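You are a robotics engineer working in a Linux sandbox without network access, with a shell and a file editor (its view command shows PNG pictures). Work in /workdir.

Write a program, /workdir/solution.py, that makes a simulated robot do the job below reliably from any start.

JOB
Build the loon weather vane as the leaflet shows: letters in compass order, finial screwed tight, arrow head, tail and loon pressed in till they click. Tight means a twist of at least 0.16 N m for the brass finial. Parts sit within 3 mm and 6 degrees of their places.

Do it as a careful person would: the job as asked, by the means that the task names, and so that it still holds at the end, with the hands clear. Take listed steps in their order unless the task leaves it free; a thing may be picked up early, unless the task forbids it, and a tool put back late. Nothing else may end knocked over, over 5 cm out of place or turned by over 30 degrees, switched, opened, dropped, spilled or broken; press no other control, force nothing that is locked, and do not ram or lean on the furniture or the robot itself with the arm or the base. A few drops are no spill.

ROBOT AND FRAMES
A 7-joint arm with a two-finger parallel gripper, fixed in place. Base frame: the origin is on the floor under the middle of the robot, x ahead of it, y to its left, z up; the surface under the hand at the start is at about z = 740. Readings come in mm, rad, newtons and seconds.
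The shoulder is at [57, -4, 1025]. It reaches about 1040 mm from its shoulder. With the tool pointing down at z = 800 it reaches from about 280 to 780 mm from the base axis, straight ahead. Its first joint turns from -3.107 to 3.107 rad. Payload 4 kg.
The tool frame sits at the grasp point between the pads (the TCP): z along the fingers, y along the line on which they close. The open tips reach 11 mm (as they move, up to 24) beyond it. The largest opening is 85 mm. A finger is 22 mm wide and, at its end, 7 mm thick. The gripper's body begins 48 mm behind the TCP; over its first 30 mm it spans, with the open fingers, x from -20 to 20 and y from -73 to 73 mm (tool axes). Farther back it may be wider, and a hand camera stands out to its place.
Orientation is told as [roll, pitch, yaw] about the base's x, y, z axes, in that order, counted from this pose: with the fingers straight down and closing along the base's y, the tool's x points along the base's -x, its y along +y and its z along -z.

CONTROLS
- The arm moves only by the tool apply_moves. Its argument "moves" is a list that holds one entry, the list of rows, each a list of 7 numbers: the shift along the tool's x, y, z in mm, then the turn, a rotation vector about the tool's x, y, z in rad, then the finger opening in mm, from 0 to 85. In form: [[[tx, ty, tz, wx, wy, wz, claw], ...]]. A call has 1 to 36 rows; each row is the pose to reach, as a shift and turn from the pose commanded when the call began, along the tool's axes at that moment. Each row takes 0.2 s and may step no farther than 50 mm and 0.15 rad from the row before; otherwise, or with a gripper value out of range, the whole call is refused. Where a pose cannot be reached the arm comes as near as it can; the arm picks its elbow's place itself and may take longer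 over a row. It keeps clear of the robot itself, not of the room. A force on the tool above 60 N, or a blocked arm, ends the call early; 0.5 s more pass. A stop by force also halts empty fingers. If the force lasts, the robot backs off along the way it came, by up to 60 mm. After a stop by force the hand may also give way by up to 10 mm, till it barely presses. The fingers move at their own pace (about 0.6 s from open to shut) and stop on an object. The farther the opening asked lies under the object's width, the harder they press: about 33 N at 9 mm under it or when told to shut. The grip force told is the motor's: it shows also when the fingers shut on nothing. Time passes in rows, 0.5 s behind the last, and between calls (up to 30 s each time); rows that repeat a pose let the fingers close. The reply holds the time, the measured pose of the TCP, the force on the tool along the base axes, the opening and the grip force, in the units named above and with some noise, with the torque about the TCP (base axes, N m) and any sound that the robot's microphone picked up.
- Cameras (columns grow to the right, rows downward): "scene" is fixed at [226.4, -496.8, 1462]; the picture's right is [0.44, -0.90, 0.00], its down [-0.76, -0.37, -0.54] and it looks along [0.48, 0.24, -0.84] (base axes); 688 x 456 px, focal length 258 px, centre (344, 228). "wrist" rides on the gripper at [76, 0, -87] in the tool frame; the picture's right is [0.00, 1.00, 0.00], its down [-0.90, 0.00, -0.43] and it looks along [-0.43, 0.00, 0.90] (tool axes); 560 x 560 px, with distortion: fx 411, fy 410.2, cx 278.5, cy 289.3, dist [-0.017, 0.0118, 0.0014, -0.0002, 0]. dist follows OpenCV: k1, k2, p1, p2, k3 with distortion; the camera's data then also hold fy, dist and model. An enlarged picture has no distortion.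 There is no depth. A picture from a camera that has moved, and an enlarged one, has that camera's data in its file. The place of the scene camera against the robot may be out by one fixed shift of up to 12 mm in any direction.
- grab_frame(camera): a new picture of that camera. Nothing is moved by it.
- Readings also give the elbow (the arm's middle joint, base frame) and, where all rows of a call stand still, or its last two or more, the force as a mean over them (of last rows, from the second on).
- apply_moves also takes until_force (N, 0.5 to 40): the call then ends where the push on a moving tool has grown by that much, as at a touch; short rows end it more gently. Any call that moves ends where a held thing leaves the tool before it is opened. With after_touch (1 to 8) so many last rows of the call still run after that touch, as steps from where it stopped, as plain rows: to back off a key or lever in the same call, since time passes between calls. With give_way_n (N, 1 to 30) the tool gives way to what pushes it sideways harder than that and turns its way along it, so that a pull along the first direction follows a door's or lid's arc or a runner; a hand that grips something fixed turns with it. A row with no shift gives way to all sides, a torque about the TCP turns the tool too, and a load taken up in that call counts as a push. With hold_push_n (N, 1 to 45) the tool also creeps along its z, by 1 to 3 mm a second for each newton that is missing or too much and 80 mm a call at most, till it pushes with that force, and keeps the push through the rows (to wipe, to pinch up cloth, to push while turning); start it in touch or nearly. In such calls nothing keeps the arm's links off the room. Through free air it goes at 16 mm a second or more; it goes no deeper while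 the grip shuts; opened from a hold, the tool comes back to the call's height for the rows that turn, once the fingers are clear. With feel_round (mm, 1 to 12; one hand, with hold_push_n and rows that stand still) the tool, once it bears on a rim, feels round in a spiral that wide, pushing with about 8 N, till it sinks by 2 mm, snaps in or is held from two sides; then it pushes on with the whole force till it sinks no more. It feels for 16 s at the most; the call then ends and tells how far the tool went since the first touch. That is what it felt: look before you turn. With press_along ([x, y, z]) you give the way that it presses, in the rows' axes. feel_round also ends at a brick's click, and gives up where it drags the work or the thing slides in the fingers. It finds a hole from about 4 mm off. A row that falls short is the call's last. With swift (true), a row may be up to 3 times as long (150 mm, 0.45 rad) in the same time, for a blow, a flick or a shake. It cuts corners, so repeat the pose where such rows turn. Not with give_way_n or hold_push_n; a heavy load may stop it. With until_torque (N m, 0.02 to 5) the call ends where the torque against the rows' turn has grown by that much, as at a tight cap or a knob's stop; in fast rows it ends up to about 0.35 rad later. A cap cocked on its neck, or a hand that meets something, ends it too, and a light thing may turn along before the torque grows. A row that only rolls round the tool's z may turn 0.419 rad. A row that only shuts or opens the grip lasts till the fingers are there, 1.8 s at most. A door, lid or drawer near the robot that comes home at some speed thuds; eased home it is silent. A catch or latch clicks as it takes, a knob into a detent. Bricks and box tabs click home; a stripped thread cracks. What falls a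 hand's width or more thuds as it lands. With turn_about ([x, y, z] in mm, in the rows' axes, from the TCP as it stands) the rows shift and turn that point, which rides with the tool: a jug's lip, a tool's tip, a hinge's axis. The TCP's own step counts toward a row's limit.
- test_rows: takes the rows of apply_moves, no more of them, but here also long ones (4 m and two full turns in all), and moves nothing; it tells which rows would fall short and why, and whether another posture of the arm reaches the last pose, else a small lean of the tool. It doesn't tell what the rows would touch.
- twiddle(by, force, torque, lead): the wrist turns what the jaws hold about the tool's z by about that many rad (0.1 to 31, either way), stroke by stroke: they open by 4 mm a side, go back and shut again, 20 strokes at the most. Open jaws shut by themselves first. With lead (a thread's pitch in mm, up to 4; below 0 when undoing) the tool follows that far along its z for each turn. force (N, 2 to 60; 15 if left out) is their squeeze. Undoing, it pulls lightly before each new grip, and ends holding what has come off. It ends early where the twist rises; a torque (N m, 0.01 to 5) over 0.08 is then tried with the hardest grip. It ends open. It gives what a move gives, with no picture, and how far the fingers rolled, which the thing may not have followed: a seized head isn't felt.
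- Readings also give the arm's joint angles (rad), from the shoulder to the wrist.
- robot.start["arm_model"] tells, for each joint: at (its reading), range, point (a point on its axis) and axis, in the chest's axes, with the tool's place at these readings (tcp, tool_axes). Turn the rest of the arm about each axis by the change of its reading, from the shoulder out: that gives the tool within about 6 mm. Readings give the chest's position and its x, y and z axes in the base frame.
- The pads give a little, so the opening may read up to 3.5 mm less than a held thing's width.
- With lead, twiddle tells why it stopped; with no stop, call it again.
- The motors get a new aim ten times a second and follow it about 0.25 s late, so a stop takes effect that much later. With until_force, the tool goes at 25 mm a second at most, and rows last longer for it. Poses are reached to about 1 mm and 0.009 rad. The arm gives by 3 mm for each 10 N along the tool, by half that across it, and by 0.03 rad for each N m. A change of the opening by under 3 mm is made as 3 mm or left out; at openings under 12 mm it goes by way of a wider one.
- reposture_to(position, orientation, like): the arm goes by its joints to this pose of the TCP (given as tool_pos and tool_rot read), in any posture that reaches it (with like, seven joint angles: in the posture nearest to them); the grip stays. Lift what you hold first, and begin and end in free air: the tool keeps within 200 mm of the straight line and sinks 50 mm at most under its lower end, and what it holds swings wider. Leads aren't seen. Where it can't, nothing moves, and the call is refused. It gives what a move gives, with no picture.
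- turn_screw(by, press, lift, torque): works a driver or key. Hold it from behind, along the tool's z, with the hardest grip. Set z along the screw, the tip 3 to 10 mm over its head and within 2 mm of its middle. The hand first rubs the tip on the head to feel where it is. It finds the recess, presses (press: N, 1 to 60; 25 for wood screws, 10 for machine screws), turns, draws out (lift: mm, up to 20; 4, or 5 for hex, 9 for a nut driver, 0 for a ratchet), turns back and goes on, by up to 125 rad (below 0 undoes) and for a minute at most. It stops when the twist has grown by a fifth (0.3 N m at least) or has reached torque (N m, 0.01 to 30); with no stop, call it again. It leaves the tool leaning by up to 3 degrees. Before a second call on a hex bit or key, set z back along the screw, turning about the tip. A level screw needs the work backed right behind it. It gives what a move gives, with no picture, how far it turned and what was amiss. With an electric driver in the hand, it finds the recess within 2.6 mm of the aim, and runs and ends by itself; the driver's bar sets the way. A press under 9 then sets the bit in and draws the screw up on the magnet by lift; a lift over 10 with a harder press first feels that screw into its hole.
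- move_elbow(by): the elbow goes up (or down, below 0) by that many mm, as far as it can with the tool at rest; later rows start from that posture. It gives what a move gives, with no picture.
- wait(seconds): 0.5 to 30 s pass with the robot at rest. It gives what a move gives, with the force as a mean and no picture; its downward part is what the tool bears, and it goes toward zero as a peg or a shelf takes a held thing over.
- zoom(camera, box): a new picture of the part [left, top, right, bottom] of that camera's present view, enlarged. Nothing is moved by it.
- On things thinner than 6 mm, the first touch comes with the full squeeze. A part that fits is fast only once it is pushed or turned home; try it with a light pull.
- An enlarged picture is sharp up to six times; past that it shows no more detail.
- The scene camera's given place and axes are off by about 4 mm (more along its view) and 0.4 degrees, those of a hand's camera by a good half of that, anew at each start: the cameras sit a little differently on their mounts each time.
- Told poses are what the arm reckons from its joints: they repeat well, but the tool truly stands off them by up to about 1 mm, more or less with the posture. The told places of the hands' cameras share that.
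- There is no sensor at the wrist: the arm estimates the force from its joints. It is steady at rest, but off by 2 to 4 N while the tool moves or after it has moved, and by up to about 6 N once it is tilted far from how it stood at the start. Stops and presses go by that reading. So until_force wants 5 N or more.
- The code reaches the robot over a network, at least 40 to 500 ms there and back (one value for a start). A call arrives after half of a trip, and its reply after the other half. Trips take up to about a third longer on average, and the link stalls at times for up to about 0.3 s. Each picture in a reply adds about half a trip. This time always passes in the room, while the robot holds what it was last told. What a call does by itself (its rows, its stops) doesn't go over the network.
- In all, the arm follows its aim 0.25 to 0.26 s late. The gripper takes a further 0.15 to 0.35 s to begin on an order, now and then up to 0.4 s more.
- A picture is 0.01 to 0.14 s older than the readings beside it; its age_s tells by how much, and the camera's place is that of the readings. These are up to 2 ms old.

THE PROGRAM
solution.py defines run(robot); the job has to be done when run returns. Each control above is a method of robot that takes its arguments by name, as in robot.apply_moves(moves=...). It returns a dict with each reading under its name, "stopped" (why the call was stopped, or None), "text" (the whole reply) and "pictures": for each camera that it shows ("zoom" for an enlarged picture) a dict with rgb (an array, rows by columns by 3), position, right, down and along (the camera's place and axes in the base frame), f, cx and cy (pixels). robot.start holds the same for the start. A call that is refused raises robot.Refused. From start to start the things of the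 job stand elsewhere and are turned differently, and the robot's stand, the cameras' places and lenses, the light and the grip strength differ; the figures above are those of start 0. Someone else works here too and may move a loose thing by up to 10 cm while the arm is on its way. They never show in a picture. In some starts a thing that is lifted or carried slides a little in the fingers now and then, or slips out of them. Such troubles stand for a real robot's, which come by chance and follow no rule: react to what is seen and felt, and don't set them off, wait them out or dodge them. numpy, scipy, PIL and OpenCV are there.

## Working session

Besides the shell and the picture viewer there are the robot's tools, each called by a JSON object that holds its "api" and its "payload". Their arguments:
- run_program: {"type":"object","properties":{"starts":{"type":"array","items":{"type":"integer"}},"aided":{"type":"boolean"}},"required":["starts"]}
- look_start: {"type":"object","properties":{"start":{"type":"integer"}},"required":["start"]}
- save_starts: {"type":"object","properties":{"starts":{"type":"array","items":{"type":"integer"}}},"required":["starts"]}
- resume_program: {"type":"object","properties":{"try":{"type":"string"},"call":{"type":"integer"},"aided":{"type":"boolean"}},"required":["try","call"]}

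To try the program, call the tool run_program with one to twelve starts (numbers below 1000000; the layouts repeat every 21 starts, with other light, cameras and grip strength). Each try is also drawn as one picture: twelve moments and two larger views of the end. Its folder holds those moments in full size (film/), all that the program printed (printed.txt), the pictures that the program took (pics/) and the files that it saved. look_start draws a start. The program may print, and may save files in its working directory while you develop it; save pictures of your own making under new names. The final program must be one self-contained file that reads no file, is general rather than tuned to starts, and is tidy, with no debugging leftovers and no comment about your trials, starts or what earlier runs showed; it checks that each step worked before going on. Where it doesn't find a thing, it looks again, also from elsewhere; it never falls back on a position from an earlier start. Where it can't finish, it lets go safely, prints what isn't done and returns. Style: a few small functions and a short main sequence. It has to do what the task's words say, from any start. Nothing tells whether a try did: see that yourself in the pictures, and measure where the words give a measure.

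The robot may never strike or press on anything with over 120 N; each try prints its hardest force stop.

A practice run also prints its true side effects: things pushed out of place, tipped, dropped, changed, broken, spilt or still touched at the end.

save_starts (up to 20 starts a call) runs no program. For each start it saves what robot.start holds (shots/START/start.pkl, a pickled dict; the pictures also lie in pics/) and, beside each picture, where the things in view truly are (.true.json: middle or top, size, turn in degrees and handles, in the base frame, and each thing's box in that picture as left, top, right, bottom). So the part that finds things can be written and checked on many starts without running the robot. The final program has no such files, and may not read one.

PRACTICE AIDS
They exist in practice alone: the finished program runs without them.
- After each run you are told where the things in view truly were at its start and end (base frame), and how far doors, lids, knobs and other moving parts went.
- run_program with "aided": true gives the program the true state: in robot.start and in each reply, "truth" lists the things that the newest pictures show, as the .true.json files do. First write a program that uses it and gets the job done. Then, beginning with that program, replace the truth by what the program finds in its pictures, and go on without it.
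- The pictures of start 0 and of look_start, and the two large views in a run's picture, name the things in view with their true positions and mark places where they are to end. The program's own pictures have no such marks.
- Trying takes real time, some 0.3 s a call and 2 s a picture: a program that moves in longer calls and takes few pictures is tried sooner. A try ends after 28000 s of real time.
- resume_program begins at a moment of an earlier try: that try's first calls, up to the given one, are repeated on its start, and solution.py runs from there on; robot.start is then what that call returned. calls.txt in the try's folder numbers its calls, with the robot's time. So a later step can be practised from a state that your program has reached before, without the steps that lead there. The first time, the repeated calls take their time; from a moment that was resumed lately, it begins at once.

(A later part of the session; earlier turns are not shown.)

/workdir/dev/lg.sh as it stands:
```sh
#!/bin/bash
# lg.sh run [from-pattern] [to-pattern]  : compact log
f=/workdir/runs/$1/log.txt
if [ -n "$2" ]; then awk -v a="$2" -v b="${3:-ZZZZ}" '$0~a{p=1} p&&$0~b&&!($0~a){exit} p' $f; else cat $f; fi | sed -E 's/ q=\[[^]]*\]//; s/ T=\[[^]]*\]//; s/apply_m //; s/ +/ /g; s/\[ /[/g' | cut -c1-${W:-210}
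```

```bash
cd /workdir; W=330 dev/lg.sh 019_start2 "===== finial" 
```

```text
===== finial
PICK finial cost=1.51 at=[-12.51 0. 28.34] w=27 lean=60
#322 t=493 n=2 p=[478.6 295.5 1018.2] F=[-1.4 0.9 -0.7] g=40.7/0.0 
#323 t=498 n=21 p=[293.2 449.3 831.7] F=[-2.3 -1.9 -0.2] g=40.7/0.1 
 fit001 finial q=0.70 d=[-0.61 -1.2 -0. ] w=[0. 0. -2.64] at=[271.36 409.1 753.8 ] yaw=-132.9 true=[271.0, 411.0, 754.0] 60.0 91
#325 t=500 n=4 p=[283. 428.8 796.4] F=[-1.7 -1. 0.4] g=40.7/0.1 
 fit002 finial q=0.73 d=[-0.18 -0.03 -0. ] w=[0. -0. 1.13] at=[271.18 409.08 753.8 ] yaw=41.1 true=[271.0, 411.0, 754.0] 60.0 91
#327 t=501 n=4 p=[282.3 429. 796.7] F=[-2.3 -1.1 0.8] g=40.7/0.2 
#328 t=504 n=11 {'until_force': 10} p=[273.6 413.8 766.2] F=[-1.6 -1.1 0. ] g=40.7/0.1 
#329 t=506 n=2 p=[273.6 413.9 766.3] F=[-1.6 -0.9 0.2] g=27.7/27.0 
#330 t=508 n=6 p=[273.4 413.7 801.6] F=[-1.9 0. 1.7] g=27.7/26.4 
 fit003 finial q=0.81 d=[-0.24 0.01 0.41] w=[-0. -2.11 -0. ] at=[270.48 408.59 788.85] yaw=-122.3 true=[271.0, 411.0, 789.0] 40.0 91
#332 t=516 n=36 p=[611.9 76.8 793.2] F=[0.7 1.5 -0.8] g=27.7/26.4 
#333 t=517 n=1 p=[612.1 76.7 793.5] F=[0.7 1.5 -0.8] g=27.7/27.2 
#334 t=519 move_el n=0 {'by': 200} p=[612.3 76.4 793.5] F=[0.3 0.5 0.4] g=27.7/26.5 {'out of reach, approached as far as the arm can': 'row 1'}
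#335 t=520 wait n=0 {'seconds': 0.5} p=[612.1 76.3 793.3] F=[0.3 0.5 0.4] g=27.7/27.0 
 fit004 finial q=0.80 d=[-0.07 0.01 0.04] w=[-0. 0.02 0. ] at=[612.14 89.28 787.84] yaw=89.9 true=[612.0, 89.0, 790.0] -90.0 2
#337 t=522 n=4 p=[612.4 77. 774. ] F=[-0.8 2.4 0.6] g=27.7/26.7 
#338 t=524 n=4 p=[612.4 76.8 775. ] F=[-1.1 1.8 -0.2] g=27.7/26.6 
#339 t=525 n=4 p=[612.5 76.8 775. ] F=[-1.1 1.7 -0.2] g=27.7/27.0 
#340 t=526 n=4 p=[612.5 76.9 773.8] F=[-0.7 2.1 0.2] g=27.7/26.7 
#341 t=528 n=6 {'until_force': 6} p=[612.6 77.8 766.3] F=[-0.9 2. 1.3] g=27.7/26.8 
 fit005 finial q=0.80 d=[0.04 0.01 -0.07] w=[-0. -0.11 -0. ] at=[612.62 90.72 760.86] yaw=90.2 true=[613.0, 91.0, 763.0] -90.0 2
#343 t=531 n=2 p=[612.7 77.8 766.3] F=[-0.9 2. 2. ] g=36.5/0.1 
#344 t=533 n=6 p=[612.3 42.6 785.2] F=[-0.4 1.8 0.5] g=36.5/0.0 
PICK finial cost=0.57 at=[0. 0. 27.51] w=27 lean=0
#345 t=534 n=2 p=[612.3 42.6 785.1] F=[-0.4 1.9 0.5] g=41.0/0.0 
#346 t=538 n=18 p=[612.8 89.6 842.3] F=[-2. -1.6 0.5] g=41.0/0.1 
 fit006 finial q=0.69 d=[0.6 1.16 0. ] w=[0. 0. 0.] at=[613.1 91.16 763. ] yaw=90.0 true=[613.0, 91.0, 763.0] -90.0 0
#348 t=540 n=4 p=[613. 91.8 802.4] F=[-2.7 -0.8 1.4] g=41.0/0.0 
 fit007 finial q=0.63 d=[-0.12 0.05 -0. ] w=[-0. 0. 0.] at=[612.98 91.2 763. ] yaw=90.0 true=[613.0, 91.0, 763.0] -90.0 0
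#350 t=543 n=10 {'until_force': 10} p=[613. 91.2 768.1] F=[-1.7 -0.6 -0.6] g=41.0/0.1 
#351 t=545 n=2 p=[613. 91.1 767.2] F=[-1.2 -0.5 -0.3] g=27.7/26.3 
#352 t=547 n=6 p=[612.9 90.8 802.5] F=[-1.5 -1.4 -0.9] g=27.7/27.0 
 fit008 finial q=0.75 d=[-1.53 0.01 1.95] w=[0. -1.13 -0. ] at=[612.9 89.53 796.34] yaw=89.7 true=[613.0, 91.0, 798.0] -90.0 0
#354 t=553 n=21 p=[492.2 307. 1012. ] F=[-2.4 -1.1 0. ] g=27.7/27.0 
#355 t=554 n=5 p=[467.7 338.5 1011.2] F=[-3.2 -1.1 1.1] g=27.7/26.7 
#357 t=557 n=7 p=[516.6 274.9 1011.9] F=[-2.3 -1.4 0.7] g=27.7/27.3 
#359 t=559 n=5 p=[492.8 307.1 1012.4] F=[-2.2 -0.9 0. ] g=27.7/26.6 
 fit009 mast q=0.70 d=[-0.05 0.09 -0.61] w=[-0. 0. -0.] at=[491.65 304.67 859.07] yaw=8.1 true=[492.0, 305.0, 858.0] 98.0 0
 fit010 finial q=0.75 d=[0.09 -0. -0.14] w=[-0. -0.14 -0. ] at=[492. 306.42 1006.37] yaw=38.4 true=[492.0, 307.0, 1008.0] -141.0 1
#361 t=561 n=4 p=[492.4 305.1 1010.3] F=[-1.1 -0.3 1.4] g=27.7/26.9 
#362 t=563 n=10 {'until_force': 8} p=[492. 304.9 999.1] F=[-2.6 -0.9 0.5] g=27.7/26.2 stopped in row 6: the force on the tool changed by as much as was asked; the commanded pose now lies on the row's line, as far along as the tool got {'stopped in row 6': "the force on the tool changed by as much as was asked; the commanded pose
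#363 t=564 wait n=0 {'seconds': 0.6} p=[492. 304.9 999.1] F=[-3.3 -2.9 0.2] g=27.7/26.6 
 fit011 finial q=0.74 d=[-0.14 0. 0.05] w=[-0. -1.21 0. ] at=[491.18 304.25 993.04] yaw=37.9 true=[492.0, 305.0, 995.0] -141.0 0
#365 t=630 twiddle n=0 {'by': 25, 'force': 25, 'torque': 0.24, 'lead': 1.0} p=[491.2 304.6 997.6] F=[-2.5 -0.1 -1.5] g=41.0/0.0 {'fingers rolled': 16.057, 'strokes': 6}
#366 t=691 twiddle n=0 {'by': 25, 'force': 25, 'torque': 0.24, 'lead': 1.0} p=[492.2 305.1 996.3] F=[-1.2 -0.4 -1.1] g=41.0/0.0 {'fingers rolled': 12.566, 'strokes': 5}
#367 t=746 twiddle n=0 {'by': 25, 'force': 25, 'torque': 0.24, 'lead': 1.0} p=[491.5 305.1 994.7] F=[-3.2 -1.2 -1.3] g=41.0/0.0 the twist at the wrist rose to the torque asked for {'fingers rolled': 8.744, 'strokes': 5}
#368 t=758 twiddle n=0 {'by': 25, 'force': 25, 'torque': 0.24, 'lead': 1.0} p=[491.6 305.2 995. ] F=[-1.1 -0.5 0.6] g=41.0/0.2 the twist at the wrist rose to the torque asked for {'fingers rolled': 0.017, 'strokes': 2}
#369 t=770 twiddle n=0 {'by': 25, 'force': 25, 'torque': 0.24, 'lead': 1.0} p=[491.6 305.4 995.2] F=[-2.3 0.2 1. ] g=41.0/0.0 the twist at the wrist rose to the torque asked for {'fingers rolled': 0.035, 'strokes': 2}
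#370 t=782 twiddle n=0 {'by': 25, 'force': 25, 'torque': 0.24, 'lead': 1.0} p=[491.6 305.6 995.4] F=[-2.9 0.3 0.5] g=41.0/0.0 the twist at the wrist rose to the torque asked for {'fingers rolled': 0.035, 'strokes': 2}
#371 t=794 twiddle n=0 {'by': 25, 'force': 25, 'torque': 0.24, 'lead': 1.0} p=[491.7 305.4 995.6] F=[-1.2 -1.1 0.1] g=41.0/0.1 the twist at the wrist rose to the torque asked for {'fingers rolled': 0.035, 'strokes': 2}
#372 t=806 twiddle n=0 {'by': 25, 'force': 25, 'torque': 0.24, 'lead': 1.0} p=[491.6 305. 995.6] F=[-1.1 1.3 0.1] g=41.0/0.0 the twist at the wrist rose to the torque asked for {'fingers rolled': 0.035, 'strokes': 2}
#373 t=808 n=2 p=[491.6 305. 995.6] F=[-1.1 1.4 0.1] g=50.5/0.1 
#374 t=810 n=6 p=[490.8 305.2 1035.5] F=[-1.9 -0.6 -0.5] g=50.5/0.1 
 fit012 finial q=0.74 d=[0.27 1.07 -1.38] w=[0.13 0.26 0. ] at=[491.92 305.74 987.19] yaw=38.1 true=[492.0, 305.0, 989.0] -135.0 0
===== tail
PICK tail cost=1.47 at=[2.53 -0. 25.33] w=10 lean=7
#376 t=812 n=2 p=[490.8 305.2 1035.4] F=[-1.9 -0.6 -0.5] g=24.3/0.1 
#377 t=820 n=36 p=[442.4 116.7 885.8] F=[-1.6 0.5 0. ] g=24.3/0.1 
 fit013 tail q=0.76 d=[-1.23 0.02 -0.05] w=[0.02 2.84 0.49] at=[435.9 158.89 777.4 ] yaw=-82.0 true=[436.0, 158.0, 776.0] -82.0 0
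#379 t=822 n=4 p=[440.7 122.9 846.1] F=[-2.2 1.7 1.8] g=24.3/0.1 
 fit014 tail q=0.77 d=[0.47 -0.12 0.01] w=[0. -2.12 0.13] at=[435.83 158.07 776.3 ] yaw=-81.8 true=[436.0, 158.0, 776.0] -82.0 0
#381 t=826 n=10 {'until_force': 10} p=[440.6 127.2 811.3] F=[-2.3 -0.7 0.5] g=24.3/0.0 
#382 t=827 n=2 p=[440.7 127.1 811.4] F=[-2.1 -0.8 0.6] g=9.9/26.9 
#383 t=829 n=6 p=[440.5 126.7 846.7] F=[-2.8 1. 0.2] g=9.9/27.1 
 fit015 tail q=0.87 d=[-0.89 -0.14 1.76] w=[0.01 -0.9 -0.04] at=[435.88 156.68 809.27] yaw=-81.6 true=[436.0, 157.0, 811.0] -81.0 0
#385 t=835 n=23 p=[623.3 324.2 1002.7] F=[-3.7 -0.8 -0.2] g=9.9/27.0 
#386 t=837 n=5 p=[618.1 363.5 1002.9] F=[-2.1 -1.1 0.4] g=9.9/27.3 
#388 t=839 n=7 p=[629.2 285.2 1002.8] F=[-1.8 0.4 0. ] g=9.9/27.2 
#390 t=841 n=5 p=[622.5 324.2 1002.4] F=[-2.9 -1.2 -1.5] g=9.9/26.6 
 fit016 shaft q=0.74 d=[-0.24 0.25 -0.02] w=[-0.26 0.41 -0.01] at=[491.38 304.88 941.55] yaw=-171.4 true=[492.0, 305.0, 941.0] -171.0 0
 fit017 tail q=0.83 d=[0.53 -0.05 0.32] w=[0. -5.65 -0. ] at=[650.55 328.39 962.1 ] yaw=-171.6 true=[653.0, 329.0, 967.0] -172.0 0
#392 t=844 n=4 p=[622.3 324.1 991.8] F=[-2.8 -1.5 0.1] g=9.9/27.0 
#393 t=846 n=4 p=[622.3 324.1 991.8] F=[-2.9 -1.5 0. ] g=9.9/26.6 
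#394 t=847 n=4 p=[622. 325.5 992.1] F=[-2.4 -1.2 -0.4] g=9.9/26.6 
#395 t=849 n=4 p=[621.8 324.7 992.1] F=[-2.7 -0.3 -0.6] g=9.9/26.9 
#396 t=851 n=11 {'until_force': 8} p=[621.4 325.5 981.1] F=[-3.6 -0.6 1.2] g=9.9/27.5 stopped in row 8: the force on the tool changed by as much as was asked; the commanded pose now lies on the row's line, as far along as the tool got {'stopped in row 8': "the force on the tool changed by as much as was asked; the commanded pose
#397 t=852 wait n=0 {'seconds': 0.6} p=[622. 324. 980.6] F=[-4.3 -0.9 2.7] g=9.9/26.6 
 fit018 tail q=0.83 d=[-0.51 0.01 0.46] w=[-0. 0.37 0.01] at=[653.57 329.16 942.92] yaw=-171.1 true=[656.0, 330.0, 948.0] -171.0 6
#399 t=856 n=11 {'until_force': 12} p=[621.6 324.7 980.4] F=[-2.8 0.1 3.3] g=9.9/27.2 stopped in row 10: the force on the tool changed by as much as was asked; the commanded pose now lies on the row's line, as far along as the tool got {'stopped in row 10': "the force on the tool changed by as much as was asked; the commanded po
#400 t=857 wait n=0 {'seconds': 0.6} p=[621.6 324.8 980.4] F=[-2.8 0.1 3.4] g=9.9/26.7 
#401 t=858 n=4 p=[621.4 325.7 980.6] F=[-2. 0.2 1.1] g=9.9/26.2 
#402 t=861 n=11 {'until_force': 18} p=[621.8 326.1 978.9] F=[-6. -0.7 12.7] g=9.9/26.9 
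#403 t=863 n=4 p=[621.8 326.1 979. ] F=[-5.6 -0.6 11.9] g=9.9/26.7 
#404 t=866 n=11 {'until_force': 25} p=[621.9 327.2 977.5] F=[-7.7 -1.2 22.7] g=9.9/26.3 
#405 t=867 n=4 p=[621.2 327.2 977.7] F=[-8. -1.3 21.3] g=9.9/26.8 
#406 t=870 n=12 {'until_force': 32} p=[624. 327.4 971. ] F=[-6.1 -2. 27.1] g=9.9/26.5 
#407 t=872 n=4 p=[623.5 327.2 970.9] F=[-7. -1.9 25.2] g=9.9/26.4 
#408 t=875 n=2 p=[622. 327.3 977.2] F=[-2.8 -1. -0.4] g=19.4/0.0 {'heard': 'thud, thud'}
#409 t=876 n=6 p=[612.5 322.9 989.2] F=[-1.6 -1.1 -0.2] g=19.4/0.0 
 fit019 tail q=0.28 d=[-1.23 -1.18 -2.97] w=[0.02 -0.02 -1.79] at=[652.25 328.34 933.4 ] yaw=-173.1 true=[738.0, 440.0, 745.0] -132.0 90
===== loon
PICK loon cost=0.57 at=[-0. -0. 33.] w=12 lean=0
#411 t=879 n=2 p=[612.5 322.9 989.1] F=[-1.6 -1.1 -0.2] g=25.8/0.2 
#412 t=884 n=22 p=[450.4 45.9 892.9] F=[-1.6 0.5 1.3] g=25.8/0.1 
 fit020 loon q=0.89 d=[0.39 0.54 -0.16] w=[-0.05 -0.34 0.17] at=[452.21 43.81 804.35] yaw=-81.9 true=[452.0, 45.0, 804.0] -82.0 0
#414 t=886 n=4 p=[451.8 45.1 854.5] F=[-2.8 -0.7 0.7] g=25.8/0.0 
 fit021 loon q=0.90 d=[-0.22 0.11 -0.04] w=[-0.02 -0.33 -0.06] at=[452.28 44.15 804.31] yaw=-81.9 true=[452.0, 45.0, 804.0] -82.0 0
#416 t=889 n=11 {'until_force': 10} p=[452.5 45.1 819.6] F=[-1.7 -0.6 0.6] g=25.8/0.1 
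#417 t=891 n=2 p=[452.4 45.1 818.2] F=[-1. 0.4 0.5] g=12.2/26.5 
#418 t=893 n=6 p=[452.8 45.2 853.7] F=[-2.4 -2. -1.6] g=12.2/26.7 
 fit022 loon q=0.86 d=[-0.24 -0.1 0.16] w=[-0.02 0.25 0.02] at=[452.86 44.05 839.64] yaw=-82.2 true=[453.0, 45.0, 840.0] -82.0 0
#420 t=900 n=25 p=[416.2 293.2 1009.6] F=[-1.9 -0.7 -0.7] g=12.2/26.7 
#421 t=901 n=5 p=[410. 333.2 1009.4] F=[-1.4 -0.3 -0.2] g=12.2/27.4 
#423 t=904 n=7 p=[422.1 253.8 1008.8] F=[-2.5 0.7 0.8] g=12.2/27.3 
#425 t=906 n=5 p=[416.5 292.6 1009.7] F=[-1.8 0.2 -0.5] g=12.2/26.5 
 fit023 shaft q=0.66 d=[0.18 -0.48 0.03] w=[-0.06 0.47 1.32] at=[491.4 305.12 941.59] yaw=-170.0 true=[492.0, 305.0, 941.0] -170.0 0
 fit024 loon q=0.81 d=[0.06 0.03 -0.06] w=[0. -0.15 0. ] at=[415.45 292.5 995.7 ] yaw=-171.0 true=[416.0, 293.0, 996.0] -171.0 0
#427 t=908 n=4 p=[417.6 292.6 998.1] F=[-1.8 0.1 0. ] g=12.2/26.7 
#428 t=910 n=4 p=[416.6 292.1 997.7] F=[-2. 0.2 -0.6] g=12.2/26.7 
#429 t=911 n=4 p=[417.5 291.9 997.4] F=[-3.1 -0.4 -0.1] g=12.2/27.0 
#430 t=914 n=10 {'until_force': 8} p=[417.2 292.2 978.3] F=[-2.8 0.1 2.7] g=12.2/26.9 
 fit025 loon q=0.82 d=[-0.1 0. 0.05] w=[-0. -0.22 -0. ] at=[416.23 292.07 964.24] yaw=-170.1 true=[417.0, 292.0, 964.0] -170.0 1
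#432 t=917 n=11 {'until_force': 12} p=[416.4 292.4 977.9] F=[-4.1 -0.7 2.4] g=12.2/27.1 stopped in row 6: the force on the tool changed by as much as was asked; the commanded pose now lies on the row's line, as far along as the tool got {'heard': 'snap', 'stopped in row 6': "the force on the tool changed by as much as was asked;
#433 t=918 wait n=0 {'seconds': 0.6} p=[416.7 292.6 978.3] F=[-4.8 0.1 2.3] g=12.2/26.9 
#434 t=920 n=4 p=[417. 291.9 978.5] F=[-2.5 -0.7 -0.7] g=12.2/27.2 
#435 t=922 n=11 {'until_force': 18} p=[416.5 292.4 977.1] F=[-1.6 -1. 1.4] g=12.2/27.3 stopped in row 10: the force on the tool changed by as much as was asked; the commanded pose now lies on the row's line, as far along as the tool got {'stopped in row 10': "the force on the tool changed by as much as was asked; the commanded p
#436 t=924 wait n=0 {'seconds': 0.6} p=[416.4 292.4 977.1] F=[-1.1 -1. 1.3] g=12.2/27.0 
#437 t=925 n=4 p=[416.5 292.4 977.3] F=[-1.1 -0.6 -1.9] g=12.2/26.9 
#438 t=928 n=11 {'until_force': 25} p=[416. 292.7 976. ] F=[-5.6 -3.6 16.9] g=12.2/27.0 
#439 t=929 n=4 p=[416.1 292.7 976.1] F=[-6.5 -3.4 14.1] g=12.2/27.1 
#440 t=932 n=11 {'until_force': 32} p=[416.7 293.3 972.9] F=[-6.8 -3.9 28.1] g=12.2/26.7 
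#441 t=934 n=4 p=[416.8 293.3 973. ] F=[-6.3 -3.6 25.7] g=12.2/27.0 
#442 t=936 n=2 p=[416.8 293.1 974.1] F=[-0.3 -0.4 -0.6] g=20.9/0.0 
#443 t=938 n=6 p=[416.1 292.9 998. ] F=[-2.3 -1.1 0.2] g=20.9/0.0 
 fit026 loon q=0.83 d=[-0.77 1.12 -1.9 ] w=[0.08 -0.03 -0.61] at=[415.59 293.03 963.56] yaw=-170.6 true=[416.0, 293.0, 963.0] -171.0 2
===== head
PICK head cost=1.90 at=[-0. -0. 25.49] w=10 lean=0
#445 t=940 n=2 p=[416.1 292.9 998. ] F=[-2.3 -1. 0.2] g=23.9/0.1 
#446 t=947 n=26 p=[459.5 -45. 886.1] F=[-3.1 1.3 0.3] g=23.9/0.1 
 fit027 head q=0.75 d=[1.83 2.3 0.01] w=[0.27 -1.5 -3.1 ] at=[468.18 -69.64 776.63] yaw=-82.2 true=[468.0, -66.0, 777.0] -82.0 2
#448 t=948 n=4 p=[465. -45.9 846.6] F=[-2.6 -1.3 -1.2] g=23.9/0.0 
 fit028 head q=0.79 d=[-0.84 0.04 0.02] w=[-0.06 5.56 0.39] at=[468.13 -67.77 774.32] yaw=-81.8 true=[468.0, -66.0, 777.0] -82.0 2
#450 t=952 n=11 {'until_force': 10} p=[465.4 -44.4 811.5] F=[-1.5 -0.3 0.2] g=23.9/0.1 
#451 t=954 n=2 p=[465.5 -44.4 811.6] F=[-1.3 -0.4 0.2] g=9.9/26.7 
#452 t=955 n=6 p=[464.8 -44.2 846.3] F=[-2.9 0.4 -0.5] g=9.9/26.9 
 fit029 head q=0.71 d=[0.93 -0.04 -2.21] w=[0.01 0.3 0.03] at=[467.67 -66.46 811.1 ] yaw=-82.0 true=[468.0, -66.0, 812.0] -82.0 3
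#454 t=962 n=26 p=[358.5 281.7 998.7] F=[-2.9 -1. 1.8] g=9.9/26.9 
#455 t=964 n=5 p=[351.6 321. 998.4] F=[-2.4 -0.7 -0.2] g=9.9/26.8 
#457 t=966 n=7 p=[365.7 242.6 999.5] F=[-2.9 -0.1 0.9] g=9.9/26.6 
#459 t=968 n=5 p=[358.4 281.2 998. ] F=[-1.3 -0.3 0.6] g=9.9/26.9 
 fit030 shaft q=0.39 d=[0.97 -0.04 0.01] w=[0.05 -0.4 -3.94] at=[490.68 304.55 941.58] yaw=-174.0 true=[492.0, 305.0, 942.0] -178.0 2
```

```bash
cd /workdir && ls src dev && wc -l src/* && cat src/a_head.py src/b_shapes.py src/c_vision.py
```

```text
dev:
base0.py
build.sh
cal.py
cal2.py
col.py
corr.pkl
debug.py
fl.py
hand.py
hand2.py
lay.py
leaf.py
lg.sh
lib.py
m1.py
m2.py
mont.py
mounts.pkl
p1.py
pad.py
pad2.py
pad3.py
pad4.py
pl.py
places.pkl
rect.py
res.py
rv.py
s1.py
s2.py
s3.py
s4.py
s5.py
state.py
sv.py
t1.py
t2.py
t3.py
t4.py
t5.py
t6.py
tb.py
tb2.py
tune.py
u1.py
u2.py
x1.py
x2.py
x3.py
x4.py

src:
a_head.py
b_shapes.py
c_vision.py
d_hand.py
e_plan.py
f_arm.py
g_find.py
h_job.py
i_main.py
   83 src/a_head.py
  145 src/b_shapes.py
  177 src/c_vision.py
   99 src/d_hand.py
  228 src/e_plan.py
  145 src/f_arm.py
  276 src/g_find.py
  196 src/h_job.py
   39 src/i_main.py
 1388 total
"""Builds the loon weather vane as its leaflet shows.

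Lengths are in mm, angles in rad, poses are 4x4 matrices in the robot's base frame.
"""
import functools
import itertools
from dataclasses import dataclass

import cv2
import numpy as np
from scipy import fft
from scipy.spatial import ConvexHull, cKDTree
from scipy.spatial.transform import Rotation

PI = np.pi
UP = np.array([0.0, 0.0, 1.0])
TABLE_TOP, TABLE_SIZE = 740.0, (715.0, 1240.0)


class Setback(Exception):
    """A step did not go as planned."""


# ---------------------------------------------------------------- poses

def shift(x=0.0, y=0.0, z=0.0):
    pose = np.eye(4)
    pose[:3, 3] = x, y, z
    return pose


def turn(axis, angle):
    i, j = {"x": (1, 2), "y": (2, 0), "z": (0, 1)}[axis]
    pose = np.eye(4)
    pose[i, i] = pose[j, j] = np.cos(angle)
    pose[j, i], pose[i, j] = np.sin(angle), -np.sin(angle)
    return pose


def twist(vector):
    """The pose that has this shift and rotation vector."""
    pose = shift(*vector[:3])
    pose[:3, :3] = Rotation.from_rotvec(vector[3:]).as_matrix()
    return pose


def untwist(pose):
    return np.r_[pose[:3, 3], Rotation.from_matrix(pose[:3, :3]).as_rotvec()]


def inverse(pose):
    back = np.eye(4)
    back[:3, :3] = pose[:3, :3].T
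    back[:3, 3] = -back[:3, :3] @ pose[:3, 3]
    return back


def apply(pose, points):
    return np.asarray(points, float) @ pose[:3, :3].T + pose[:3, 3]


def unit(vectors):
    return vectors / (np.linalg.norm(vectors, axis=-1, keepdims=True) + 1e-12)


def grid_on(pose, half_x, half_y, cell):
    """Points in rows along the pose's x and columns along its y."""
    xs, ys = np.meshgrid(*[np.arange(-half, half + cell / 2, cell) for half in (half_x, half_y)], indexing="ij")
    return apply(pose, np.stack([xs, ys, 0 * xs], -1))


def wrap(angle, period=2 * PI):
    return (angle + period / 2) % period - period / 2


def yaw_of(pose):
    return np.arctan2(pose[1, 0], pose[0, 0])


def angle_between(a, b):
    return np.linalg.norm(untwist(inverse(a) @ b)[3:])


# ---------------------------------------------------------------- shapes
# A piece is a stack of rings, each with the same number of corners.

def lathe(profile, sides=32):
    """A round piece about z from its (radius, z) profile."""
    angles = np.arange(sides) * 2 * PI / sides
    return np.array([[(r * np.cos(a), r * np.sin(a), z) for a in angles] for r, z in profile])


def block(profile, x=0.0):
    """A rectangular piece from its (length, width, z) profile."""
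    corners = (1, 1), (-1, 1), (-1, -1), (1, -1)
    return np.array([[(x + i * l / 2, j * w / 2, z) for i, j in corners] for l, w, z in profile])


def box(length, width, low, high, x=0.0):
    return block([(0, 0, low), (length, width, low), (length, width, high), (0, 0, high)], x)


def socket(length, width, wall, floor, high, x=0.0):
    outer = length + 2 * wall, width + 2 * wall
    return block([(0, 0, 0), (*outer, 0), (*outer, high), (length, width, high), (length, width, floor),
                  (0, 0, floor)], x)


def plate(outline, thickness):
    """A flat piece from its convex (x, z) outline."""
    outline = np.array(outline, float)
    middle = np.tile(outline.mean(0), (len(outline), 1))
    layers = (middle, -1), (outline, -1), (outline, 1), (middle, 1)
    return np.array([np.insert(ring, 1, side * thickness / 2, axis=1) for ring, side in layers])


def stroke(x0, z0, x1, z1, width=6.0):
    a, b = np.array([x0, z0], float), np.array([x1, z1], float)
    across = unit(b - a)[::-1] * [-width / 2, width / 2]
    return plate([a - across, b - across, b + across, a + across], 7.6)


def tab(thickness):
    return block([(0, 0, -14), (9.6, thickness - 2.4, -14), (12, thickness, -12.8), (12, thickness, 0), (0, 0, 0)])


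def bored(outside, bore):
    """A round piece with a chamfered bore from its outer profile."""
    high = outside[-1][1]
    return lathe([(bore + 1, 0), *outside, (bore + 1, high), (bore, high - 1), (bore, 1), (bore + 1, 0)])


def ball(radius, collar, high, bore):
    angles = np.linspace(-1, 1, 13) * np.arccos(collar / radius)
    belly = [(radius * np.cos(a), high / 2 + radius * np.sin(a)) for a in angles]
    return bored([(collar, 0), *belly, (collar, high)], bore)


def letter(*strokes):
    return [tab(8), box(22, 9, 0, 7)] + [stroke(*s) for s in strokes]


class Shape:
    """The triangles, edges and surface points of a set of pieces."""

    def __init__(self, pieces):
        self.pieces = pieces
        triangles, edges = [], []
        for rings in pieces:
            beside = np.roll(rings, -1, axis=1)
            a, b, c, d = rings[:-1], beside[:-1], beside[1:], rings[1:]
            areas = np.cross(c - a, d - b)
            normals = unit(areas) * np.sign(np.sum(areas * (a + b + c + d)))
            triangles += [np.stack(corners, -2).reshape(-1, 3, 3) for corners in ((a, b, c), (a, c, d))]
            edges += [np.stack([a, b, normals, np.roll(normals, 1, 0)], -2).reshape(-1, 4, 3),
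                      np.stack([a, d, normals, np.roll(normals, 1, 1)], -2).reshape(-1, 4, 3)]
        triangles, edges = np.concatenate(triangles), np.concatenate(edges)
        sides = triangles[:, 1:] - triangles[:, :1]
        self.triangles = triangles[np.linalg.norm(np.cross(sides[:, 0], sides[:, 1]), axis=1) > 1e-6]
        self.edges = edges[np.linalg.norm(edges[:, 1] - edges[:, 0], axis=1) > 1e-6]
        self.corners = np.unique(self.triangles.reshape(-1, 3), axis=0)
        self.middle = (self.corners.min(0) + self.corners.max(0)) / 2
        self.radius = np.linalg.norm(self.corners - self.middle, axis=1).max()
        self.points = self._surface()

    def _surface(self):
        spacing, points = max(4.0, self.radius / 20), []
        for triangle in self.triangles:
            count = int(np.linalg.norm(triangle - np.roll(triangle, 1, 0), axis=1).max() / spacing) + 1
            i, j = np.triu_indices(count + 1)
            points.append(np.c_[i, j - i, count - j] @ triangle / count)
        points = np.concatenate(points)
        return points[np.unique(np.round(points / spacing), axis=0, return_index=True)[1]]


CROSS_REACH = 98.0
ORNAMENT_PLACES = {"tail": -135.0, "loon": 75.0, "head": 135.0}
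CROSS_ARM = [box(76, 9.25, 4.25, 16, x=50.3), socket(12.8, 8.8, 3.5, 3, 20, x=CROSS_REACH)]
SHAPES = {name: Shape(pieces) for name, pieces in {
    "mast": [box(160, 160, 0, 8), lathe([(0, 8), (40, 8), (20, 20), (14, 40), (0, 40)]),
             block([(0, 0, 40), (12, 12, 40), (12, 12, 106), (8, 8, 111), (0, 0, 111)]),
             lathe([(0, 106), (5, 106), (5, 223.5), (3.5, 225), (2.9, 225), (2.9, 235.8), (2, 237), (0, 237)], 16)],
    "large ball": [ball(27, 15, 51, 9)],
    "cross": [block([(12.8, 12.8, 0), (24.8, 24.8, 0), (24.8, 24.8, 20), (12.8, 12.8, 20), (12.8, 12.8, 0)])]
    + [apply(turn("z", k * PI / 2), piece) for k in range(4) for piece in CROSS_ARM],
    "N": letter((-14, 7, -14, 47), (14, 7, 14, 47), (-14, 45, 14, 9)),
    "E": letter((-14, 7, -14, 47), (-17, 10, 17, 10), (-17, 27, 11, 27), (-17, 44, 17, 44)),
    "S": letter((-17, 10, 14, 10), (14, 9, 14, 28), (-14, 27, 14, 27), (-14, 26, -14, 45), (-14, 44, 17, 44)),
    "W": letter((-20, 47, -10.5, 7), (-10.5, 7, 0, 37), (0, 37, 10.5, 7), (10.5, 7, 20, 47)),
    "small ball": [ball(19, 12, 35, 5.5)],
    "sleeve": [bored([(9.6, 0), (10, 0.4), (10, 40.6), (9.6, 41)], 5.5)],
    "shaft": [bored([(12, 0), (12, 28)], 5.5), box(114, 8, 5, 15, x=-68.5), box(54, 8, 5, 15, x=38.5),
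              box(41, 8, 5, 15, x=105)] + [socket(12.6, 6.6, 3.5, 3, 20, x) for x in ORNAMENT_PLACES.values()],
    "ring": [bored([(10.6, 0), (11, 0.4), (11, 8.6), (10.6, 9)], 5.5)],
    "finial": [lathe([(0, 13), (3, 13), (3, 0.8), (3.8, 0), (8.5, 0), (9, 0.5), (9, 12), (9.5, 12), (13.7, 15.5),
                      (13.7, 27), (5.5, 34), (1, 46), (0, 46)], 24)],
    "tail": [tab(6), box(18, 10, 0, 8), box(4, 8, 1, 8, x=-10.5),
             plate([(-11.5, -10), (-11.5, 6.5), (-28, 15), (-67, 15), (-53, -10)], 8),
             plate([(-11.5, -10), (-11.5, -26.5), (-28, -35), (-67, -35), (-53, -10)], 8)],
    "loon": [tab(6), box(18, 10, 0, 8),
             plate([(-46, 13), (-36, 8), (22, 8), (28, 14), (24, 22), (4, 28), (-18, 27), (-36, 20)], 12),
             plate([(13, 22), (26, 20), (24, 38), (13, 38)], 10),
             plate([(11, 38), (26, 36), (33, 41), (28, 49), (19, 51), (12, 47)], 11),
             plate([(30, 38), (48, 42), (30, 45)], 5)],
    "head": [tab(6), box(18, 10, 0, 8), box(4, 8, 1, 8, x=10.5), plate([(11.5, -32.5), (57, -10), (11.5, 12.5)], 8)],
    "leaflet": [apply(shift(0, -95, 1) @ turn("x", -0.47), box(420, 2, 0, 297)), box(420, 193, 0, 2)],
    "letter stand": [box(70, 44, -24, -14), box(24, 20, -14, 0)],
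    "ornament stand": [box(100, 44, -46, -36), box(21, 15, -36, 0)],
}.items()}
STACK = {"large ball": 40, "cross": 91, "small ball": 111, "sleeve": 146, "shaft": 187, "ring": 215, "finial": 225}
MAST_TOP, TAB_LENGTH, SOCKET_TOP = 237.0, 14.0, 20.0
ORDER = ("large ball", "cross", *"WSEN", "small ball", "sleeve", "shaft", "ring", "finial", "tail", "loon", "head")
STANDS = {**dict.fromkeys("NESW", "letter stand"), **dict.fromkeys(ORNAMENT_PLACES, "ornament stand")}
HOSTS = {**dict.fromkeys(STACK, "mast"), **dict.fromkeys("NESW", "cross"), **dict.fromkeys(ORNAMENT_PLACES, "shaft")}
ROUND = ("large ball", "small ball", "sleeve", "ring", "finial")
TURNS = {"mast": 4, "cross": 4, **dict.fromkeys(ROUND, 24)}


def middle_of(name, pose):
    return apply(pose, SHAPES[name].middle)


def turned_alike(name, pose):
    """The poses in which the part looks the same."""
    count = TURNS.get(name, 1)
    return [pose @ turn("z", 2 * PI * k / count) for k in range(count)]


# ---------------------------------------------------------------- fitting shapes to pictures

class View:
    """An undistorted picture with its camera's pose, in whatever frame the fitted poses use."""

    def __init__(self, rgb, camera, focal, centre):
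        self.rgb, self.camera, self.focal, self.centre = rgb, camera, focal, np.array(centre)
        self.eye = camera[:3, 3]
        self.screens, self.focus, self.depth = np.empty((0, 3, 3)), self.eye, np.inf

    def tone(self):
        return cv2.GaussianBlur(np.log(self.rgb.astype(np.float32) + 20), (0, 0), 1.0)

    def project(self, points):
        local = (points - self.eye) @ self.camera[:3, :3]
        return self.centre + self.focal * local[..., :2] / np.maximum(local[..., 2:], 1.0)

    def scale(self, point):
        """Pixels per mm at this point."""
        return self.focal / max((point - self.eye) @ self.camera[:3, 2], 1.0)

    def shows(self, points, border=2):
        pixels = self.project(points)
        return np.all((pixels > border) & (pixels < np.array(self.rgb.shape[1::-1]) - 1 - border), axis=-1)

    def on_level(self, pixels, z):
        rays = np.concatenate([(pixels - self.centre) / self.focal, np.ones_like(pixels[..., :1])], -1)
        rays = rays @ self.camera[:3, :3].T
        return self.eye + rays * (z - self.eye[2]) / rays[..., 2:]


def sample(image, pixels):
    pixels = pixels.astype(np.float32)
    return cv2.remap(image, pixels[..., 0], pixels[..., 1], cv2.INTER_LINEAR, borderMode=cv2.BORDER_REPLICATE)


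def hidden(view, points, triangles):
    """Which points lie behind one of the triangles."""
    pixels, spots = view.project(triangles), view.project(points)
    corners = triangles[np.all((pixels.max(1) > spots.min(0)) & (pixels.min(1) < spots.max(0)), axis=1)] - view.eye
    corners = corners[np.abs(np.linalg.det(corners)) > 1e-3]
    rays = points - view.eye
    rays = rays - 0.6 * unit(rays)
    weights = (np.linalg.inv(corners.transpose(0, 2, 1)).reshape(-1, 3) @ rays.T).reshape(-1, 3, len(points))
    return ((weights.min(1) > 1e-7) & (weights.sum(1) > 1)).any(0)


def outline(shape, pose, view, count=500):
    """Points on the shape's outlines and sharp edges that the view shows, and their directions, in its frame."""
    a, b, left, right = shape.edges.transpose(1, 0, 2)
    sight = apply(inverse(pose), view.eye) - a
    front = np.sum(left * sight, 1) > 0, np.sum(right * sight, 1) > 0
    keep = (front[0] != front[1]) | (front[0] & (np.sum(left * right, 1) < 0.8))
    a, b = a[keep], b[keep]
    lengths = np.linalg.norm(view.project(apply(pose, b)) - view.project(apply(pose, a)), axis=1)
    ends = np.cumsum(lengths)
    along = (np.arange(6 * count) + 0.5) * ends[-1] / (6 * count)
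    index = np.searchsorted(ends, along)
    points = b[index] - (b - a)[index] * ((ends[index] - along) / lengths[index])[:, None]
    placed = apply(pose, points)
    shown = np.flatnonzero(view.shows(placed, 6) & (np.linalg.norm(placed - view.focus, axis=1) < view.depth))
    shown = shown[::len(shown) // count + 1]
    if len(shown):
        screens = np.concatenate([apply(pose, shape.triangles), view.screens])
        shown = shown[~hidden(view, placed[shown], screens)]
    return points[shown], unit(b - a)[index[shown]]


def across_edges(view, pose, points, directions):
    """The pixels of edge points and the picture's directions across the edges."""
    pixels = view.project(apply(pose, points))
    along = unit(view.project(apply(pose, points + 0.1 * directions)) - pixels)
    return pixels, along[:, ::-1] * [1, -1]


def contrast(view, pixels, normals, reach):
    """The change of colour across each edge, for each whole pixel from -reach to reach."""
    steps = np.arange(-reach - 1, reach + 2)[None, :, None] * normals[:, None]
    sideways = (normals[:, ::-1] * [1, -1])[:, None]
    tone = sum(sample(view.tone, pixels[:, None] + steps + k * sideways) for k in (-1.5, 0, 1.5)) / 3
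    return np.linalg.norm(tone[:, 2:] - tone[:, :-2], axis=-1)


def nearest_edges(view, pixels, normals, reach):
    """How far off the nearest clear edge lies for each point, in pixels, and how clear it is."""
    size = int(np.ceil(reach)) + 1
    change = contrast(view, pixels, normals, size)
    before, here, after = change[:, :-2], change[:, 1:-1], change[:, 2:]
    offsets = np.arange(1 - size, size) + (after - before) / (2 * np.maximum(2 * here - before - after, 1e-6))
    peaks = (here >= before) & (here > after)
    clarity = np.where(peaks, here / (here + 0.12) * np.exp(-(np.clip(offsets, -99, 99) / reach) ** 2), 0)
    best = np.arange(len(pixels)), clarity.argmax(1)
    return np.where(peaks, offsets, 0)[best], np.where(peaks & (here > 0.035), here / (here + 0.12), 0)[best]


def nudged(pose, frame, vector):
    """The pose shifted and turned by a twist that is given in this frame."""
    return frame @ twist(vector) @ inverse(frame) @ pose


def edge_motion(view, points, normals, frame):
    """How each edge moves across itself in the picture for the six parts of a twist in the frame."""
    axes = frame[:3, :3].T
    steps = [*axes, *(np.cross(axis, points - frame[:3, 3]) for axis in axes)]
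    pixels = view.project(points)
    return np.stack([np.sum((view.project(points + 1e-4 * step) - pixels) * normals, 1) for step in steps], 1) / 1e-4


def rough_fit(shape, pose, views, spread, frame):
    """The few poses within +-spread at which most edges find an edge in the pictures, each with its votes."""
    edges = [(view, *outline(shape, pose, view, 300)) for view in views]
    edges = [(view, *across_edges(view, pose, points, directions), apply(pose, points))
             for view, points, directions in edges if len(points) > 4]
    if not edges:
        return [(0.0, pose)]
    lever = np.linalg.norm(np.concatenate([points for *_, points in edges]) - frame[:3, 3], axis=1).max()
    levers, grain = np.array([1, 1, 1, lever, lever, lever]), 0.35
    while np.prod(2 * np.round(spread * levers / grain) + 1) > 12000:
        grain *= 1.1
    counts = np.round(spread * levers / grain)
    grid = np.array(list(itertools.product(*[np.arange(-n, n + 1) * grain / l for n, l in zip(counts, levers)])))
    votes = []
    for view, pixels, normals, points in edges:
        moves = edge_motion(view, points, normals, frame).astype(np.float32) @ grid.T.astype(np.float32)
        reach = int(np.abs(moves).max()) + 2
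        change = contrast(view, pixels, normals, reach)
        width = 2 * int(0.5 * grain * view.scale(frame[:3, 3])) + 3
        clarity = cv2.dilate(change ** 2 / (change ** 2 + 0.01), np.ones((1, width)))
        votes.append(np.take_along_axis(clarity, (moves + reach + 0.5).astype(int), 1))
    votes = np.concatenate(votes).mean(0) * (1 - 0.02 * np.sum((grid / np.maximum(spread, 1e-9)) ** 2, 1))
    peaks = []
    while len(peaks) < 5 and votes.max() > 0:
        best = grid[votes.argmax()]
        peaks.append((votes.max(), nudged(pose, frame, best)))
        votes[np.abs((grid - best) * levers).max(1) < max(1.5 * grain, 1.0)] = 0
    return peaks or [(0.0, pose)]


def fine_fit(shape, pose, views, spread, frame):
    """Draws the shape onto the pictures' edges; gives the pose and how well its edges are borne out, 0 to 1."""
    stiffness = np.diag(1 / np.maximum(spread, 1e-6) ** 2)
    total, found = np.zeros(6), [np.zeros(1)]
    for reach in (1.2, 0.8, 0.5, 0.35):
        edges = [(view, *outline(shape, pose, view)) for view in views]
        for _ in range(2):
            normal, pull, found = stiffness.copy(), -stiffness @ total, [np.zeros(1)]
            for view, points, directions in edges:
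                if len(points) < 5:
                    continue
                scale = view.scale(apply(pose, points.mean(0)))
                width = max(reach * scale, 1.5)
                pixels, normals = across_edges(view, pose, points, directions)
                offsets, clarity = nearest_edges(view, pixels, normals, width)
                motion = edge_motion(view, apply(pose, points), normals, frame)
                weights = clarity / (1 + (2 * offsets / width) ** 2) ** 2 / scale ** 2 * 300 / max(len(points), 100)
                normal += motion.T @ (motion * weights[:, None])
                pull += motion.T @ (weights * offsets)
                found.append(np.minimum(clarity / 0.6, 1) * np.exp(-(offsets / width) ** 2))
            step = np.linalg.solve(normal, pull)
            pose, total = nudged(pose, frame, step), total + step
    return pose, np.concatenate(found).mean()


def fit(shape, pose, views, spread, frame=None, tries=5):
    """Searches within +-spread, the limits of a twist in the frame; gives the best pose and its fine score."""
    frame = shift(*apply(pose, shape.middle)) if frame is None else frame
    spread = np.array(spread, float)
    near = np.r_[spread[:3], np.minimum(spread[3:], 0.13)]
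    search = near * (near * [1, 1, 1, *[min(shape.radius, 60)] * 3] > 1)
    counts = np.ceil(np.round((spread - near)[3:] / 0.26, 3))
    peaks = [(votes * (1 - 0.1 * np.linalg.norm(start)), peak)
             for start in itertools.product(*[np.arange(-count, count + 1) * 0.26 for count in counts])
             for votes, peak in rough_fit(shape, nudged(pose, frame, (0, 0, 0, *start)), views, search, frame)]
    peaks.sort(key=lambda peak: -peak[0])
    fits = [fine_fit(shape, peak, views, near, frame) for votes, peak in peaks[:tries] if votes >= 0.8 * peaks[0][0]]
    return max(fits, key=lambda result: result[1])
```

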